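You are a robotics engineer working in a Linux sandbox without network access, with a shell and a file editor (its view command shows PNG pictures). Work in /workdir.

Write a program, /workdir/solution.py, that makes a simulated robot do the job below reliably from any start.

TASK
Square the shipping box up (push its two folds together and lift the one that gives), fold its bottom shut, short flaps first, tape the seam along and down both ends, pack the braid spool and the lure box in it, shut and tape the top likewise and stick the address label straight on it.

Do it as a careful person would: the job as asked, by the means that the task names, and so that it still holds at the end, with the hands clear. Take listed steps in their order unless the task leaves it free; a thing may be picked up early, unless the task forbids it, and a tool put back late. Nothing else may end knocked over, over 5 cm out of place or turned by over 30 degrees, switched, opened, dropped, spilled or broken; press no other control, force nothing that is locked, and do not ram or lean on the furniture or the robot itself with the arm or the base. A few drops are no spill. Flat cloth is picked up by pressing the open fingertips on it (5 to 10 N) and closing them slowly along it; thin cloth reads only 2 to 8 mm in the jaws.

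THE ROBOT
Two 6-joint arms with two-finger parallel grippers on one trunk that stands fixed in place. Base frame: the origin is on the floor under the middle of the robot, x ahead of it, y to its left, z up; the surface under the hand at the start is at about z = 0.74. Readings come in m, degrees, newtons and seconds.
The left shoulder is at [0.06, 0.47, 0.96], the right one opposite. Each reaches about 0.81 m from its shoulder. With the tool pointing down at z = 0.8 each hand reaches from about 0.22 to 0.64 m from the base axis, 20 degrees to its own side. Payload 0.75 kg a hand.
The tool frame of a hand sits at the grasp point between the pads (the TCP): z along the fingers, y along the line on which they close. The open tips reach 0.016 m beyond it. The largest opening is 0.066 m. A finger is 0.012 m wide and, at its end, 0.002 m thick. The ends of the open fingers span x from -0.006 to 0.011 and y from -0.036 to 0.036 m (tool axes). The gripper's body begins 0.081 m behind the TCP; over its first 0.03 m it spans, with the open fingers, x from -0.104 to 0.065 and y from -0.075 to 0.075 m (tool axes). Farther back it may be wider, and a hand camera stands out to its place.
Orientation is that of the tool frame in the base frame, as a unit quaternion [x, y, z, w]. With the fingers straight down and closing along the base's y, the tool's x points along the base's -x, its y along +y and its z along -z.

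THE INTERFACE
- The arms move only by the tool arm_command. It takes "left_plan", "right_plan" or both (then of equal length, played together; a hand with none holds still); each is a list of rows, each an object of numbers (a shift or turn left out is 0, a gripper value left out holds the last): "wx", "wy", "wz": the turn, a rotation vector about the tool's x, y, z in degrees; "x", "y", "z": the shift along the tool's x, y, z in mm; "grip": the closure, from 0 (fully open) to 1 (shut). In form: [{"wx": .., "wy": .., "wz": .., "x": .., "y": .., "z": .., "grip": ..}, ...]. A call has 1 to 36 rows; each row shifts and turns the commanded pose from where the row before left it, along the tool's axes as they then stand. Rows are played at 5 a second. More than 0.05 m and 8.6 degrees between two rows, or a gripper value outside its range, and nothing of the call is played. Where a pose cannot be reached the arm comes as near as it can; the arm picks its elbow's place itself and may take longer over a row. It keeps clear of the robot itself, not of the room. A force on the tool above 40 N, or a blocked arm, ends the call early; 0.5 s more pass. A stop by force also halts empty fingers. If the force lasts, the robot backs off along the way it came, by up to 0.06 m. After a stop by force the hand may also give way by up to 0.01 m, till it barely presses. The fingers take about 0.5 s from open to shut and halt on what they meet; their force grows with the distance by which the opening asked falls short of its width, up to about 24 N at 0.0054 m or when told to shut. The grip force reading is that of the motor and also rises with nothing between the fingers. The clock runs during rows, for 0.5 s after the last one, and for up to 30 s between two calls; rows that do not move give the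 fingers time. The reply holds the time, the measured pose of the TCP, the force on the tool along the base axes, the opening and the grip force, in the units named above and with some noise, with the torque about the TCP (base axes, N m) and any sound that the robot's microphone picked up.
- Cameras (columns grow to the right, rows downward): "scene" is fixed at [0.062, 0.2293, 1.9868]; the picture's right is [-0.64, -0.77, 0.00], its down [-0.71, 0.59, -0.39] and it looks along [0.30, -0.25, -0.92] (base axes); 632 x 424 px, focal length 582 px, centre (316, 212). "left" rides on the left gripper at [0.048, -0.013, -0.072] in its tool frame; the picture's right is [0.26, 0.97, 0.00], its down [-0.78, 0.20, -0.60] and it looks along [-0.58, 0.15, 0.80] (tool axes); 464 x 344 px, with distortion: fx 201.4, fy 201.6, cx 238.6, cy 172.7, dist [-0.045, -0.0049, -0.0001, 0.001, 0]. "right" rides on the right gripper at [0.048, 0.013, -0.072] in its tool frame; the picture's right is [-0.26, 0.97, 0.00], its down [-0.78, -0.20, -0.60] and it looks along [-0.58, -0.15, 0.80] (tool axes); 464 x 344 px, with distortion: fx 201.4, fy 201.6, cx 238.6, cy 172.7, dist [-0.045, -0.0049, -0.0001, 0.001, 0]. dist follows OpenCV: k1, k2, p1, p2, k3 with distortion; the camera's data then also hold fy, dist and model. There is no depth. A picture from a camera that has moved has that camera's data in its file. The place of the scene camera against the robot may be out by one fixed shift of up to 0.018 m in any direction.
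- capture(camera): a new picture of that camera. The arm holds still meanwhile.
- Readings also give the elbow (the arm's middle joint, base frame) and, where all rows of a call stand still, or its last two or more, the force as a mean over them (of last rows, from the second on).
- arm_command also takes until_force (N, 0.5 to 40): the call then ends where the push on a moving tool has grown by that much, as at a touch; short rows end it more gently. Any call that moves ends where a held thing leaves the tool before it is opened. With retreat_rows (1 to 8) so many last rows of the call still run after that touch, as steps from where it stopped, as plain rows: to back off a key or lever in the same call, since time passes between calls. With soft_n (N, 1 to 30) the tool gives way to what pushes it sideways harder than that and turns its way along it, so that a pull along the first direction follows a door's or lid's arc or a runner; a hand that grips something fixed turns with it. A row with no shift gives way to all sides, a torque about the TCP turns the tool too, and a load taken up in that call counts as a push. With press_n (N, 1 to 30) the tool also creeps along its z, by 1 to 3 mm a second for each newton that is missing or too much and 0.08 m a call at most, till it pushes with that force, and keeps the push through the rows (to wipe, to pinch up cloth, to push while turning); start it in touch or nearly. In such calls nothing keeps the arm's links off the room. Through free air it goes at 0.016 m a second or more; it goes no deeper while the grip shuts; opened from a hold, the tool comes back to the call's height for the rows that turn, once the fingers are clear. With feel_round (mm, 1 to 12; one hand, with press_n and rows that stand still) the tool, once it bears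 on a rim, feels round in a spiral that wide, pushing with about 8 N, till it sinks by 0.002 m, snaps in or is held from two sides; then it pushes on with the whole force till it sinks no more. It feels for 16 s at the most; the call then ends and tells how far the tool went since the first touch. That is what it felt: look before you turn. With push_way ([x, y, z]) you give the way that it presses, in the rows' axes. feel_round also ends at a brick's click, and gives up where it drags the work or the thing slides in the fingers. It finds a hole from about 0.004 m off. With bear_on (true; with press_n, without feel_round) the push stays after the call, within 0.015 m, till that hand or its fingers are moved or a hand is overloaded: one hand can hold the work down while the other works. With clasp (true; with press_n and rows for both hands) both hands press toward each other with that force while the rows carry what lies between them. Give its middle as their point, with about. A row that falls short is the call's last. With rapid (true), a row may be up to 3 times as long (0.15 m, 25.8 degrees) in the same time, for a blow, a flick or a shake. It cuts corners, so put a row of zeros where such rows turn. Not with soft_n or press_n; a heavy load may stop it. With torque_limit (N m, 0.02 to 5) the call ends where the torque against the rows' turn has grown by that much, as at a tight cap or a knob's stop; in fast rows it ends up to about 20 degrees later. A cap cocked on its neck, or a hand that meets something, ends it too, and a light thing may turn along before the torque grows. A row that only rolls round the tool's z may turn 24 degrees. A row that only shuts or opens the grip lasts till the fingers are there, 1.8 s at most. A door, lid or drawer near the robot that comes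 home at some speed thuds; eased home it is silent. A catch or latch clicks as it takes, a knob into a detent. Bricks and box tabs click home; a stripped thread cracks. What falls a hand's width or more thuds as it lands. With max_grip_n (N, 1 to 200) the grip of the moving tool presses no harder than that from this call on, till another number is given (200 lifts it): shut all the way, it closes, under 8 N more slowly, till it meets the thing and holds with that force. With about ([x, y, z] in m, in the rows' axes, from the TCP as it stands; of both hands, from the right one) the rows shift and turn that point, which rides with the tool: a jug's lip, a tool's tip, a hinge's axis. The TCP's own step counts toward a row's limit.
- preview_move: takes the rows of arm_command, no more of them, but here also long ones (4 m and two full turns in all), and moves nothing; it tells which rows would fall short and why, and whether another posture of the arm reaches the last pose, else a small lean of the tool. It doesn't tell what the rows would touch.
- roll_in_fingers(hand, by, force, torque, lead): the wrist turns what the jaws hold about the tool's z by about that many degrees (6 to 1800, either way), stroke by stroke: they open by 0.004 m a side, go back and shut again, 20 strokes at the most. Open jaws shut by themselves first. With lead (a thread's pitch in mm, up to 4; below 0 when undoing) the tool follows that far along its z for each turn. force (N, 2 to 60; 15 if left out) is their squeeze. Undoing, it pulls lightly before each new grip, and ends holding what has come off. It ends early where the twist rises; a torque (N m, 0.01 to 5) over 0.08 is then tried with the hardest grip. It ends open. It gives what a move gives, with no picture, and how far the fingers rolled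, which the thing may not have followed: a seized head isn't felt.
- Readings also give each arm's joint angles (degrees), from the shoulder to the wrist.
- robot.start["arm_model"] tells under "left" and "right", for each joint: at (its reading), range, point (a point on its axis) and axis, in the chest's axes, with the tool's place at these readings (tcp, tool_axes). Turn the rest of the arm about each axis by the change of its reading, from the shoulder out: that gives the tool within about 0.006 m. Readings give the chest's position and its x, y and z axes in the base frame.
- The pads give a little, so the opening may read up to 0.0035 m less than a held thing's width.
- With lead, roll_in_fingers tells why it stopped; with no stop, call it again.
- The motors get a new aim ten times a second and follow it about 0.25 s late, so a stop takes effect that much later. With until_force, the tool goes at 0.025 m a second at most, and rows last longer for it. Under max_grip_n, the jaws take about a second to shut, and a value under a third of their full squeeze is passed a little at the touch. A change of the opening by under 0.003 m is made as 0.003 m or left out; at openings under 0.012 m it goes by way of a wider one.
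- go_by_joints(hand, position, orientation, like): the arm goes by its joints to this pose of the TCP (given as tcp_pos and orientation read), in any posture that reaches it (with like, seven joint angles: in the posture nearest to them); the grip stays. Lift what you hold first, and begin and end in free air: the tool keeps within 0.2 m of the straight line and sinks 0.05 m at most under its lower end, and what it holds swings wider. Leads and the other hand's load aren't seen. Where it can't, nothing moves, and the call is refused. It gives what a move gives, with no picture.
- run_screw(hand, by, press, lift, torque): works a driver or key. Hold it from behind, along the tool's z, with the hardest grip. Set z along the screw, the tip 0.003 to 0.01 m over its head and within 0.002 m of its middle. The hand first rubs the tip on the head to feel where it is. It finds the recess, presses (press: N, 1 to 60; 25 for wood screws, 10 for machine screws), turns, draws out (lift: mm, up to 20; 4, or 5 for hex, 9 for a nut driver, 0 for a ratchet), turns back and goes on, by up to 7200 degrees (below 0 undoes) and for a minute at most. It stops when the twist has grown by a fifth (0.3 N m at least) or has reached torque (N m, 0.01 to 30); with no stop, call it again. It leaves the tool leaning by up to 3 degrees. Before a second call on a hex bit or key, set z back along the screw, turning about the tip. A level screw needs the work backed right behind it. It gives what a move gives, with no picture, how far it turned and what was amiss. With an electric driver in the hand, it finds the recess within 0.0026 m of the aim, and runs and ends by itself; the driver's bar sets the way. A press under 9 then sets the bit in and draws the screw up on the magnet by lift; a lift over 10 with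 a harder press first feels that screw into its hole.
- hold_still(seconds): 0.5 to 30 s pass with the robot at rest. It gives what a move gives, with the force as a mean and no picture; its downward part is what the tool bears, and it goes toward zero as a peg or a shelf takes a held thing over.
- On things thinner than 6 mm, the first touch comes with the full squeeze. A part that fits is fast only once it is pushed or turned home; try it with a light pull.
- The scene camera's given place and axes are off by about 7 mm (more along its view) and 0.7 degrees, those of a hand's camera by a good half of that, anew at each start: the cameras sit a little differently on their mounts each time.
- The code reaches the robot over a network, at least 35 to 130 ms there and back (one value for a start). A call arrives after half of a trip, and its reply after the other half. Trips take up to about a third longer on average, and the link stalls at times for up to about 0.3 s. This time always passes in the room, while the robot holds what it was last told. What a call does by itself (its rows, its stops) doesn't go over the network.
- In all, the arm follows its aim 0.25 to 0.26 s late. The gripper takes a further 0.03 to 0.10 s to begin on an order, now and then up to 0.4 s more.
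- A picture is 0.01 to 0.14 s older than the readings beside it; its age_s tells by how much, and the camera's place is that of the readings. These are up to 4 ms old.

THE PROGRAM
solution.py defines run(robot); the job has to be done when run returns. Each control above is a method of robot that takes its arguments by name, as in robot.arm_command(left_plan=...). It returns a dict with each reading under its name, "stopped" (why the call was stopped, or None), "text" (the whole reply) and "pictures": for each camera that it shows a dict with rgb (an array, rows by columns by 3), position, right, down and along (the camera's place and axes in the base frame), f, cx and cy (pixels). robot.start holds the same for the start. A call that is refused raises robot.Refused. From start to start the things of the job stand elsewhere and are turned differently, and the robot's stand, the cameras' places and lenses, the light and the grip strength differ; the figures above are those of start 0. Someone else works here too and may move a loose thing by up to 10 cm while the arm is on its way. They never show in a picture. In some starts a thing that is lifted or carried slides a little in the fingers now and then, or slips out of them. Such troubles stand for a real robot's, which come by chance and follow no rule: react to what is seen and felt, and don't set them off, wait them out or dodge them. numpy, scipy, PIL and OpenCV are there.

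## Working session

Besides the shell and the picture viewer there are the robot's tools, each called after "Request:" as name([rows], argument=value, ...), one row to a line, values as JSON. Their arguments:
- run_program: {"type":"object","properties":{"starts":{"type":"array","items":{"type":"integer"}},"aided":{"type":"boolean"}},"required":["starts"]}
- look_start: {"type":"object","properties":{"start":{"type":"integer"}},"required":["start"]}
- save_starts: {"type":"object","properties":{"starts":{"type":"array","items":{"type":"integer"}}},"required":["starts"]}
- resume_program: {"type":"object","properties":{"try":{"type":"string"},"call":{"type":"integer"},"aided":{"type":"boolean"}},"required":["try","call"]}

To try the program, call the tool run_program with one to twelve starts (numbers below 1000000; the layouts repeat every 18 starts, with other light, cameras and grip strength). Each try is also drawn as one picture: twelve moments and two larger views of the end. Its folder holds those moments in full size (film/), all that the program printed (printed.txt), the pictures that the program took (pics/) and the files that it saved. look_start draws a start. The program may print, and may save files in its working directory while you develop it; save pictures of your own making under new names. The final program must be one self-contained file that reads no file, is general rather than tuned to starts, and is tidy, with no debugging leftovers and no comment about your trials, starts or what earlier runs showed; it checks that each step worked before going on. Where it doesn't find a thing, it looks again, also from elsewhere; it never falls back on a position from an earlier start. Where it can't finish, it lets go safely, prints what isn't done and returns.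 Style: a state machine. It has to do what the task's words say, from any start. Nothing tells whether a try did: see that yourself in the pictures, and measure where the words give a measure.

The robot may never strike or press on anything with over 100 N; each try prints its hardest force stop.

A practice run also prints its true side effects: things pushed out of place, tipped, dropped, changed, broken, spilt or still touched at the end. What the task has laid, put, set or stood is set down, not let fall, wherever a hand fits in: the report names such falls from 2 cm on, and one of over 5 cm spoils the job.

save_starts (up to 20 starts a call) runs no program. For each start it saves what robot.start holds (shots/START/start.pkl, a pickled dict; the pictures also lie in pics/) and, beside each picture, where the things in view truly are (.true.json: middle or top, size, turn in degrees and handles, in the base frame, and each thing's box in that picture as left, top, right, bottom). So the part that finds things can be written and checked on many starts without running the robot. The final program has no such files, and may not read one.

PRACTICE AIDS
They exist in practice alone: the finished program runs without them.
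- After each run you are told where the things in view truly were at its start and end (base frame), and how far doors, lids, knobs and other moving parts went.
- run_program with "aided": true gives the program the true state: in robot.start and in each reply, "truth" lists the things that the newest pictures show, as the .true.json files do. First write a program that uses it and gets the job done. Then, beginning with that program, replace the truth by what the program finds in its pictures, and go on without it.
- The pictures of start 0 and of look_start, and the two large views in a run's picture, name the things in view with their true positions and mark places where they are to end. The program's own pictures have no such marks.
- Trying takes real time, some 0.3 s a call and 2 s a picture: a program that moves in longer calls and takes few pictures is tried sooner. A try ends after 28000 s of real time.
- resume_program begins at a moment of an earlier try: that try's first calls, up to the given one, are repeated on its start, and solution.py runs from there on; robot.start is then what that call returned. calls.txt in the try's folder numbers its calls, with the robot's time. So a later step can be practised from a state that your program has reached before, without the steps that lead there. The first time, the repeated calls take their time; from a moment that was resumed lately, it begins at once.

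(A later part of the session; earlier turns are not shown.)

```bash
cd /workdir && cat src/d_job.py
```

```text
# ----------------------------------------------------------------------------------- the job

SURVEY = {'left': ((-61, -2, 123, -14, 19, 8), (-63, 18, 97, 18, 23, 107), (-82, 41, 57, 41, 61, 147), (-37, 37, 58, -25, 66, 123),
                   (-45, 39, 54, -35, 84, -4), (-31, 38, 67, -56, 75, -26), (-44, 1, 127, -110, 19, -94), (-82, 39, 60, 30, 63, -91)),
          'right': ((67, -28, 148, -53, 51, -31), (57, -9, 125, -35, 44, -105), (77, 38, 63, -51, 105, -92), (83, 35, 64, -30, 89, 142),
                    (17, 34, 69, 35, 91, 86), (-14, -26, 150, 66, 48, 133), (37, -43, 149, 18, 36, 53), (9, -26, 147, 55, 54, -2))}
FLAT_Z, BOTTOM_UP_Z, TOP_UP_Z = 0.747, 0.876, 0.793
WORK_YAW = -35
MOST_VISITS = 5


OWN_FLAP = {'left': FRONT, 'right': BACK}


def spread(place=0.0, height=0.0, yaw=0.0, tilt=0.0, corner=0.0, flaps=0.0):
    return np.r_[place, place, height, yaw, tilt, tilt, corner, np.broadcast_to(flaps, 4), np.zeros(4)]


class Job:
    """The state machine: each state does one step, checks it, and returns the next state."""

    def __init__(self, robot):
        self.body = Body(robot)
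        self.eyes = Eyes(self.body)
        self.box, self.end = Box((0.42, -0.17, FLAT_Z), FLAT, 2), 0
        self.work, self.overbend = V(0.39, -0.115, 0), 148
        self.gun_home = self.held = self.aside = self.level = None
        self.state, self.visits = 'survey', {}

    def run(self):
        while self.state:
            key = self.state, self.end
            self.visits[key] = self.visits.get(key, 0) + 1
            if self.visits[key] > MOST_VISITS:
                return
            self.state = self.step(self.state)

    def step(self, state):
        return getattr(self, state)()

    def tries(self):
        return self.visits[self.state, self.end]

    # ---- looking

    def see_box(self, cameras, guess=None, search=True, scan=(), **spreads):
        """Fits the box to new pictures; where it isn't at its guessed place, seeks it round that.
        The flaps named in `scan` are tried at all angles."""
        guess, pictures = guess or self.box, self.eyes.take(*cameras)
        shape, spreads = guess.shape(), spread(**spreads)
        x, share, _ = shape.fit(pictures, guess.values(), spreads, (20, 12, 6, 3, 3))
        if share < 0.7 and search:
            start, _ = shape.search(pictures, guess.values(), 0.13, 40)
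            x, share, _ = max((x, share, _), shape.fit(pictures, start, spreads), key=lambda fit: fit[1])
        for flap in scan:
            options = [x] + [np.where(np.arange(15) == 7 + flap, angle, x) for angle in range(-40, 91, 10)]
            x = max(options, key=lambda option: shape.evidence(pictures, option) + 3 * (option is x))
        if scan:
            x, share, _ = shape.fit(pictures, x, spreads, (8, 4, 3))
        if share < 0.5:
            raise Trouble('the box is not seen')
        self.box, self.pictures = guess.changed(x), pictures
        return self.box

    def inspect(self, scan=range(4)):
        """Looks at the standing box from three sides."""
        target = self.box.middle + 0.04 * Z
        self.body.swing(target[2] + 0.13, left=look('left', target, facing(unit(V(-0.3, 1, 0)), 25), 0.36),
                        right=look('right', target, facing(unit(V(-0.1, -1, 0)), 10), 0.38))
        return self.see_box(['scene', *HANDS], scan=scan, place=0.015, yaw=5, corner=4, flaps=[6 * (flap in scan) for flap in range(4)])

    def park(self, *hands):
        self.body.swing(**{hand: PARK[hand] for hand in hands})

    # ---- squaring up

    def survey(self):
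        body, eyes = self.body, self.eyes
        for hand in HANDS:
            body.reset(hand, PARK[hand])
        body.grip(left=0, right=0)
        pictures = eyes.take('scene')
        for hand in HANDS:
            for joints in SURVEY[hand]:
                body.swing(0.92, **{hand: fk(hand, joints)[:2]})
                pictures += eyes.take(hand)
            self.park(hand)
        pictures += eyes.take('scene')
        shape, values = self.box.shape(), self.box.values()
        found = [shape.search([picture], values, 0.18, 35) for picture in (pictures[0], pictures[-1])]
        if min(contrast for _, contrast in found) < 0.4:
            found = [shape.search(pictures, values, 0.18, 35)] * 2
        first, last = (self.box.changed(x) for x, _ in found)
        if not first.near(last, 0.02, 8):
            return 'survey'
        self.box, share = eyes.calibrate(pictures, last)
        self.seen = pictures
        for hand in HANDS:
            body.reset(hand, PARK[hand])
        return 'place_blank' if share > 0.75 else 'survey'

    def place_blank(self):
        """Slides the flat box to where the right hand gets under its back flap; the left hand keeps it there."""
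        body, box = self.body, self.see_box(['scene'], place=0.02, yaw=4)
        goal = box.moved((0.46, np.clip(box.middle[1], -0.25, -0.08), FLAT_Z), FLAT)
        hands = ('left',) if box.near(goal, 0.008, 3) else HANDS
        body.swing(0.85, dict.fromkeys(hands, 1), **{hand: blank_hold(hand, box, 0.12) for hand in hands})
        if not self.see_box(['scene', *hands], place=0.01, yaw=2).near(box, 0.012, 4):
            return 'place_blank'
        body.move(**{hand: blank_hold(hand, box, 0.02) for hand in hands})
        for hand in hands:
            body.press(hand, -5 * Z)
        body.move(0.004, **{hand: blank_hold(hand, box, 0.005) for hand in hands})
        if hands == HANDS:
            body.track(**{hand: [blank_hold(hand, on_way, 0.005) for on_way in box.way_to(goal, 0.006, 1.5)] for hand in HANDS})
            body.relax('right')
            body.shift(right=0.08 * Z)
            box = self.see_box(['scene', 'right'], goal, place=0.02, yaw=4)
        if box.near(goal, 0.012, 6):
            return 'hook_flap'
        body.relax('left')
        body.shift(left=0.08 * Z)
        return 'place_blank'

    def hook_flap(self):
        """Gets a fingertip under the edge of the back flap and bends it up, so that it stays ajar."""
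        body = self.body
        body.press('left', V(-2, 0, -12))
        body.swing(0.8, {'right': 0}, left=body.want('left'), right=flap_hook(self.box, -0.1, 0.04))
        box = self.see_box(['right', 'scene'], place=0.004, yaw=1)
        ajar = max(0, -box.flaps[BACK] - 4)
        low = -0.005 + 0.0003 * ajar + (0, 0.0015, -0.001)[(self.tries() - 1) % 3]
        body.move(0.008, right=flap_hook(box, -0.093, low))
        body.settle('right', within=0.001)
        body.move(0.003, right=flap_hook(box, -0.076, low + 0.001))
        body.play(right=[flap_hook(box, 0.009 + 0.00005 * angle - 0.085 * cosd(angle), low + 0.085 * sind(angle))
                         for angle in range(2, 63, 2)])
        body.move(0.012, right=flap_hook(box, -0.074, 0.088))
        body.move(right=backed(back_pinch(box, 45), 0.06))
        box.flaps[BACK] = -20
        box = self.see_box(['right', 'scene'], scan=[BACK], place=0.01, yaw=4, flaps=(0, 0, 6, 0))
        return 'pinch_flap' if box.flaps[BACK] < -11 else 'hook_flap'

    def pinch_flap(self):
        """Pinches the back flap and bends it well back, away from the front flap."""
        body, box = self.body, self.box
        splay = np.clip(-box.flaps[BACK], 30, 50)
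        pinch = back_pinch(box, splay)[0], back_pinch(box, 45)[1]
        body.move(right=backed(pinch, 0.04))
        body.move(0.01, right=pinch)
        body.move(rows=5, grip={'right': 1}, right=back_pinch(box, 42))
        body.grip(right=1)
        if not self.pinches_card('right'):
            body.grip(right=0)
            body.move(right=backed(pinch, 0.06))
            return 'hook_flap'
        body.play(right=[back_pinch(box, splay) for splay in (*range(46, 83, 4), 82, 82, 82, 82, *range(78, 47, -4))])
        return 'lift_blank'

    def pinches_card(self, hand):
        return 0.001 < self.body.opening(hand) < 0.0055

    def lift_blank(self):
        """Tips the flat box up on its far edge and lets it hang from the right hand."""
        body, box = self.body, self.box
        body.relax('left')
        body.shift(left=V(0, 0.03, 0.06))
        body.swing(0.95, {'left': 0.3}, left=look('left', V(0.39, -0.05, 0.93), facing(Y, 20), 0.33))
        far, path = box.on_front(0.136, 0), []
        for angle in range(5, 61, 5):
            tilted = box.moved(box.middle, box.axes @ rot(Y, angle))
            path.append(tilted.moved(box.middle + far + angle * V(-0.0012, 0, 0.0004) - tilted.on_front(0.136, 0)))
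        held = box.moved((0.39, -0.05, 0.925), rot(Z, 10) @ rot(X, -25) @ STANDING)
        body.play(right=[back_pinch(on_way, 48) for on_way in path + path[-1].way_to(held, 0.015, 4)])
        body.settle('right')
        self.box = held.moved(held.middle, rot(Z, 10) @ rot(X, -13) @ STANDING)
        self.box.middle += back_pinch(held, 48)[0] - back_pinch(self.box, 36)[0]
        self.box.flaps[BACK] = -36
        return 'take_front_flap'

    def take_front_flap(self):
        body = self.body
        body.wait(1)
        box = self.see_box(['scene', 'left'], search=False, place=0.01, height=0.01, yaw=4, tilt=6, corner=1,
                           flaps=(0, 0, 8, 0))
        viewpoint = body.want('left')
        body.swing(1.06, left=backed(front_pinch(box, 5), 0.055))
        body.move(0.01, left=front_pinch(box, 5))
        body.grip(left=1)
        if self.pinches_card('left'):
            return 'open_box'
        body.grip(left=0.3)
        body.move(left=backed(front_pinch(box, 5), 0.055))
        body.swing(1.06, left=viewpoint)
        return 'take_front_flap'

    def open_box(self):
        """Draws the two flaps apart, bends the corners past square so that they stay, and sets the box down."""
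        body, box = self.body, self.box
        upright = box.moved((0.40, -0.13, 0.905), rot(Z, 5) @ STANDING, 90)
        bent = upright.moved(upright.middle, corner=self.overbend)
        opening = box.way_to(upright, angle=2)
        splay = -box.flaps[BACK]
        parts = np.linspace(0, 1, len(opening))
        body.play(left=[front_pinch(on_way, 5 + 10 * k) for on_way, k in zip(opening, parts)],
                  right=[back_pinch(on_way, splay + (25 - splay) * k) for on_way, k in zip(opening, parts)])
        self.pinch_along(upright.way_to(bent, angle=2))
        body.wait(8)
        goal = upright.moved(self.work + 0.897 * Z, rot(Z, WORK_YAW) @ STANDING)
        down = goal.moved(self.work + BOTTOM_UP_Z * Z)
        self.pinch_along(bent.way_to(upright, angle=4) + upright.way_to(goal) + goal.way_to(down, 0.004))
        self.release_flaps(*HANDS)
        down.flaps[[FRONT, BACK]] = -2, -30
        self.box = down
        return 'check_square'

    def pinch_along(self, boxes):
        self.body.play(left=[front_pinch(box, 15) for box in boxes], right=[back_pinch(box, 25) for box in boxes])

    def take_flaps(self, *hands):
        """Pinches the long flaps of the standing box, and tells whether the hands have them."""
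        body = self.body
        pinches = {hand: flap_pinch(hand, self.box, -self.box.flaps[OWN_FLAP[hand]]) for hand in hands}
        body.swing(self.box.middle[2] + 0.16, dict.fromkeys(hands, 0.2), **{hand: backed(pinches[hand], 0.055) for hand in hands})
        body.move(0.012, **pinches)
        body.grip(**dict.fromkeys(hands, 1))
        if all(map(self.pinches_card, hands)):
            return True
        self.release_flaps(*hands)
        return False

    def release_flaps(self, *hands):
        self.body.grip(**dict.fromkeys(hands, 0.4))
        self.body.move(0.02, **{hand: backed(self.body.want(hand), 0.055) for hand in hands})

    def move_box(self, goal, *hands):
        """Takes the open box by its long flaps to another place on the table."""
        box = self.box
        if self.take_flaps(*hands):
            up = [one.moved(one.middle + 0.004 * Z) for one in (box, goal)]
            way = box.way_to(up[0]) + up[0].way_to(up[1], 0.008) + up[1].way_to(goal)
            self.body.play(**{hand: [flap_pinch(hand, on_way, -box.flaps[OWN_FLAP[hand]]) for on_way in way] for hand in hands})
            self.release_flaps(*hands)
            self.box = goal

    def check_square(self):
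        box = self.inspect([FRONT, BACK])
        if abs(box.corner - 90) < 8:
            return 'fold_short_flaps'
        self.overbend = 150 + 4 * self.tries() if box.corner < 90 else 50 - 4 * self.tries()
        return 'open_box' if self.take_flaps(*HANDS) else 'check_square'

    # ---- shutting an end

    def fold_short_flaps(self):
        """Folds both short flaps in, past level, and holds them there till they have taken the bend."""
        body, box = self.body, self.box
        goal = box.moved(self.work + box.middle[2] * Z, rot(Z, WORK_YAW) @ STANDING)
        if not box.near(goal, 0.016, 7):
            self.move_box(goal, *HANDS)
            self.inspect()
            return 'fold_short_flaps'
        paths = {'left': short_sweep(box.rim(), -1), 'right': short_sweep(box.rim(), 1)}
        body.swing(box.middle[2] + 0.16, dict.fromkeys(HANDS, 1), **{hand: shifted(path[0], 0.06 * Z) for hand, path in paths.items()})
        body.move(0.015, **{hand: path[0] for hand, path in paths.items()})
        body.play(**paths)
        body.wait(8)
        body.play(**{hand: path[::-2][:12] + [shifted(path[10], 0.06 * Z)] for hand, path in paths.items()})
        box.flaps[[FAR, NEAR]] = 85
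        box = self.inspect()
        return 'fold_long_flaps' if min(box.flaps[[FAR, NEAR]]) > 55 else 'fold_short_flaps'

    def fold_long_flaps(self):
        """Folds the front flap while the right hand holds the box, then the back flap; the left hand keeps both down."""
        body, box = self.body, self.box
        rim, splay = box.rim(), -box.flaps[BACK]
        front = rim[1][:, 1]
        if not self.take_flaps('right'):
            self.inspect()
            return 'fold_long_flaps'
        start = shifted(long_push(rim, 1, min(box.flaps[FRONT], 0) - 10), 0.015 * front)
        body.swing(rim[0][2] + 0.11, {'left': 1}, left=shifted(start, 0.05 * Z))
        body.move(0.015, left=start, right=flap_pinch('right', box, 20))
        body.move(0.01, left=long_push(rim, 1, 0))
        body.track(2, left=[long_push(rim, 1, fold) for fold in np.r_[np.linspace(5, 92, 18), 92, 92]])
        body.relax('left')
        body.move(rows=8, left=long_push(rim, 1, 90, -0.016))
        if splay > 12:
            body.play(right=[flap_pinch('right', box, angle) for angle in (*range(16, -18, -4), *[-17] * 10, -12, -8, -4)])
        body.move(0.006, right=flap_pinch('right', box, 0))
        self.release_flaps('right')
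        start = shifted(long_push(rim, -1, -10), -0.02 * front)
        body.move(right=shifted(start, 0.07 * Z), grip={'right': 1})
        body.move(0.02, right=start)
        body.track(right=[long_push(rim, -1, fold) for fold in np.linspace(-4, 93, 18)])
        body.relax('right')
        body.move(rows=5, right=long_push(rim, -1, 90, -0.004))
        body.shift(0.012, left=0.025 * front + 0.07 * Z)
        body.move(left=straddle(rim, 0.02, 0.07), grip={'left': 0})
        body.track(left=[straddle(rim, 0.018 * k, 0.05 * k) for k in np.linspace(1, 0, 11)])
        body.move(rows=3, left=straddle(rim, 0, -0.01))
        body.shift(right=0.05 * (Z - front))
        body.swing(rim[0][2] + 0.06, {'right': 0}, right=look('right', rim[0], facing(unit(V(0.2, -1, 0)), 25), 0.3))
        box.flaps[:4] = 90
        box = self.see_box(['scene', 'right'], scan=[FRONT, BACK], place=0.01, yaw=4, corner=2, flaps=(4, 0, 4, 0))
        return 'fetch_gun'

    # ---- taping

    def fetch_gun(self):
        """Takes the gun by its handle and raises that in a light grip, till the gun rests against the palm."""
        body = self.body
        viewpoint = V(0.46, -0.47, 1.0) + (V(0, 0, 0), V(0, -0.1, 0.03), V(0.03, 0.1, 0.03))[(self.tries() - 1) % 3]
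        body.swing(0.95, {'right': 0}, right=(viewpoint, rot(Z, -165) @ DOWN))
        gun, share = GUN.find(self.eyes.take('right', 'scene'), V(0.43, -0.49, 0.769), 0.22, 50 if self.tries() < 3 else 180)
        if share < 0.5:
            return 'fetch_gun'
        body.swing(0.84, right=backed(gun_grip(grippable(gun), 0), 0.09))
        near, share = GUN.refit(self.eyes.take('right'), gun)
        if share < 0.5 or steps_between(gun, near, 0.015, 8) > 1:
            return 'fetch_gun'
        gun = grippable(near)
        self.gun_home = self.gun_home or gun
        body.move(right=backed(gun_grip(gun, 0), 0.05))
        body.settle('right')
        body.move(0.015, right=gun_grip(gun, 0))
        body.grip(10, right=1)
        if not self.holds_gun():
            body.grip(200, right=0)
            body.shift(right=0.1 * Z)
            return 'fetch_gun'
        body.press('right', 2 * Z)
        body.play(right=[gun_grip(gun, raised) for raised in range(3, 55, 3)])
        body.grip(200, right=1)
        body.press('right', 4 * Z)
        body.move(right=(V(0.40, -0.48, 1.07), body.want('right')[1]))
        self.held, self.aside = (V(0.009, 0, -0.003), gun_tool(np.eye(3), 42).T), 0.0
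        return 'start_tape'

    def holds_gun(self):
        return 0.017 < self.body.opening('right') < 0.029

    def gun_pose(self, along, up, tilt, flex=0.0):
        """The right hand's pose that puts the gun's roller at a place over the seam's line."""
        m, S = self.box.rim()
        R = gun_axes(S, tilt + flex) @ self.held[1].T
        return m + S @ V(along, self.aside, up) - gun_axes(S, tilt) @ ROLLER - R @ self.held[0], R

    def roll(self, along, up, tilt, push=(0, 0), step=0.008):
        """Takes the roller to a place, pushing with so many newtons along the seam and upward; steers it on the seam."""
        m, S = self.box.rim()
        p, R = self.gun_pose(along, up, tilt, 2 * push[0])
        grip, G = R @ self.held[0], R @ self.held[1]
        self.body.exert('right', (S @ V(push[0], 0, push[1]), grip + G @ ROLLER), (4 * Z, grip + G @ V(0.07, 0.01, 0)))
        self.body.move(step, 3, right=(p, R))
        p, R = self.body.pose('right')
        off = (p + R @ (self.held[0] + self.held[1] @ ROLLER) - m) @ S[:, 1]
        self.aside = np.clip(self.aside - 0.6 * off, -0.015, 0.015)

    def see_roller(self, *cameras):
        """Where the roller is from the middle of the seam. Also renews how the gun sits in the hand;
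        by the hand's own camera alone only where it has clearly slid."""
        pictures = self.eyes.take('right', *cameras)
        for picture in pictures[1:]:
            picture.screens = joined(picture.screens, self.box.panels())
        p, R = pictures[0].tool
        spreads = (0.004, 0.001, 0.003, 5, 1, 6) if cameras else (0.002, 0.001, 0.0005, 5, 0.3, 2)
        (origin, G), share = GUN.fit(pictures, (p + R @ self.held[0], R @ self.held[1]), spreads, (30, 16, 8, 4, 3))
        if share < 0.15 or not self.holds_gun():
            raise Trouble('the gun is not in the hand')
        held = R.T @ (origin - p), frame_y(R.T @ G[:, 2] * V(1, 0, 1), -Y)
        if cameras or steps_between(self.held, held, 0.006, 4.5) > 1:
            self.held = held
        m, S = self.box.rim()
        return S.T @ (origin + G @ ROLLER - m)

    def start_tape(self):
        """Sticks the tape on the far end, and rolls it up that and over the edge."""
        self.aside = 0.0
        self.body.swing(0.9, right=self.gun_pose(0.16, 0.035, 0))
        self.see_roller('left')
        self.roll(0.165, -0.015, -10, step=0.015)
        self.see_roller('left')
        self.roll(0.155, -0.05, -15, step=0.015)
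        for up, tilt in ((-0.048, -14), (-0.042, -12), (-0.022, -7), (0, 0)):
            self.roll(0.134, up, tilt, (-3.5, 0))
        along, _, height = self.see_roller('left')
        while along > 0.126 and height < 0.012 and up < 0.05:
            up += np.clip(0.006 - height, 0.005, 0.012)
            self.roll(0.134, up, 2, (-3, 0))
            along, _, height = self.see_roller('left')
        self.level = 0.014
        self.roll(0.11, self.level, 0, (0, -5))
        self.roll_on(0.075, 0)
        self.see_roller('left')
        return 'finish_tape'

    def roll_on(self, along, tilt):
        self.level += np.clip(self.body.lag('right')[2], -0.004, 0.004)
        self.roll(along, self.level, tilt, (0, -5))

    def finish_tape(self):
        """The left hand moves aside; the gun goes on along the seam and down the near end, and cuts the tape."""
        body = self.body
        rim = self.box.rim()
        body.relax('left')
        body.shift(0.012, left=rim[1] @ V(-0.01, 0, 0.05))
        body.move(left=side_hold(rim, 0.03))
        body.move(0.01, left=side_hold(rim, -0.008))
        self.see_box(['scene'], search=False, place=0.005, yaw=2)
        for along, tilt in ((0.04, 10), (0, 18), (-0.04, 24), (-0.08, 30), (-0.112, 42)):
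            self.roll_on(along, tilt)
            if along in (0, -0.08):
                self.see_roller()
        self.roll(-0.124, self.level - 0.004, 52, (0, -3))
        self.roll(-0.135, 0, 60, (0, -2))
        self.roll(-0.137, -0.01, 65, (1.5, -1))
        along = -0.135
        for up in (-0.01, -0.014, -0.03, -0.044, -0.054):
            self.roll(along, up, 66, (3.5, 0))
            along += np.clip(body.lag('right') @ rim[1][:, 0], -0.005, 0.005)
        for along, up, tilt in ((-0.17, -0.045, 58), (-0.19, -0.005, 35), (-0.22, 0.065, 15)):
            self.roll(along, up, tilt)
        return 'return_gun'

    def return_gun(self):
        """Sets the gun's nose down where it lay, and lowers the handle in a light grip."""
        body, home = self.body, self.gun_home
        body.relax('left')
        body.shift(0.015, left=0.05 * Z)
        body.swing(self.box.middle[2] + 0.1, left=PARK['left'])
        body.press('right', 4 * Z)
        self.aside = -0.2
        body.move(right=self.gun_pose(-0.1, 0.06, 0))
        body.move(right=self.gun_pose(0.1, max(0, 0.95 - self.box.rim()[0][2]), 0))
        body.swing(0.9, right=(V(0.40, -0.48, 1.07), gun_tool(home[1], 90)))
        self.see_roller()
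        tip = self.held[1].T @ (TIP - self.held[0])
        raised = math.degrees(math.asin(self.held[1][2, 0]))
        body.move(right=backed(gun_grip(home, raised, tip), 0.02))
        body.press('right', 2 * Z)
        body.move(0.006, right=gun_grip(home, raised, tip))
        body.grip(10, right=1)
        body.play(right=[gun_grip(home, angle, tip) for angle in np.linspace(raised, 0, 17)])
        body.relax('right')
        body.grip(200, right=0)
        body.shift(right=0.1 * Z)
        return 'check_tape'

    def check_tape(self):
        m, S = self.box.rim()
        self.body.swing(m[2] + 0.08, right=look('right', m + S @ V(0.12, 0, -0.02), facing(unit(S[:, 0] - 0.5 * S[:, 1]), 22), 0.2, 25))
        self.eyes.take('right', 'scene')


def run(robot):
    Job(robot).run()
```

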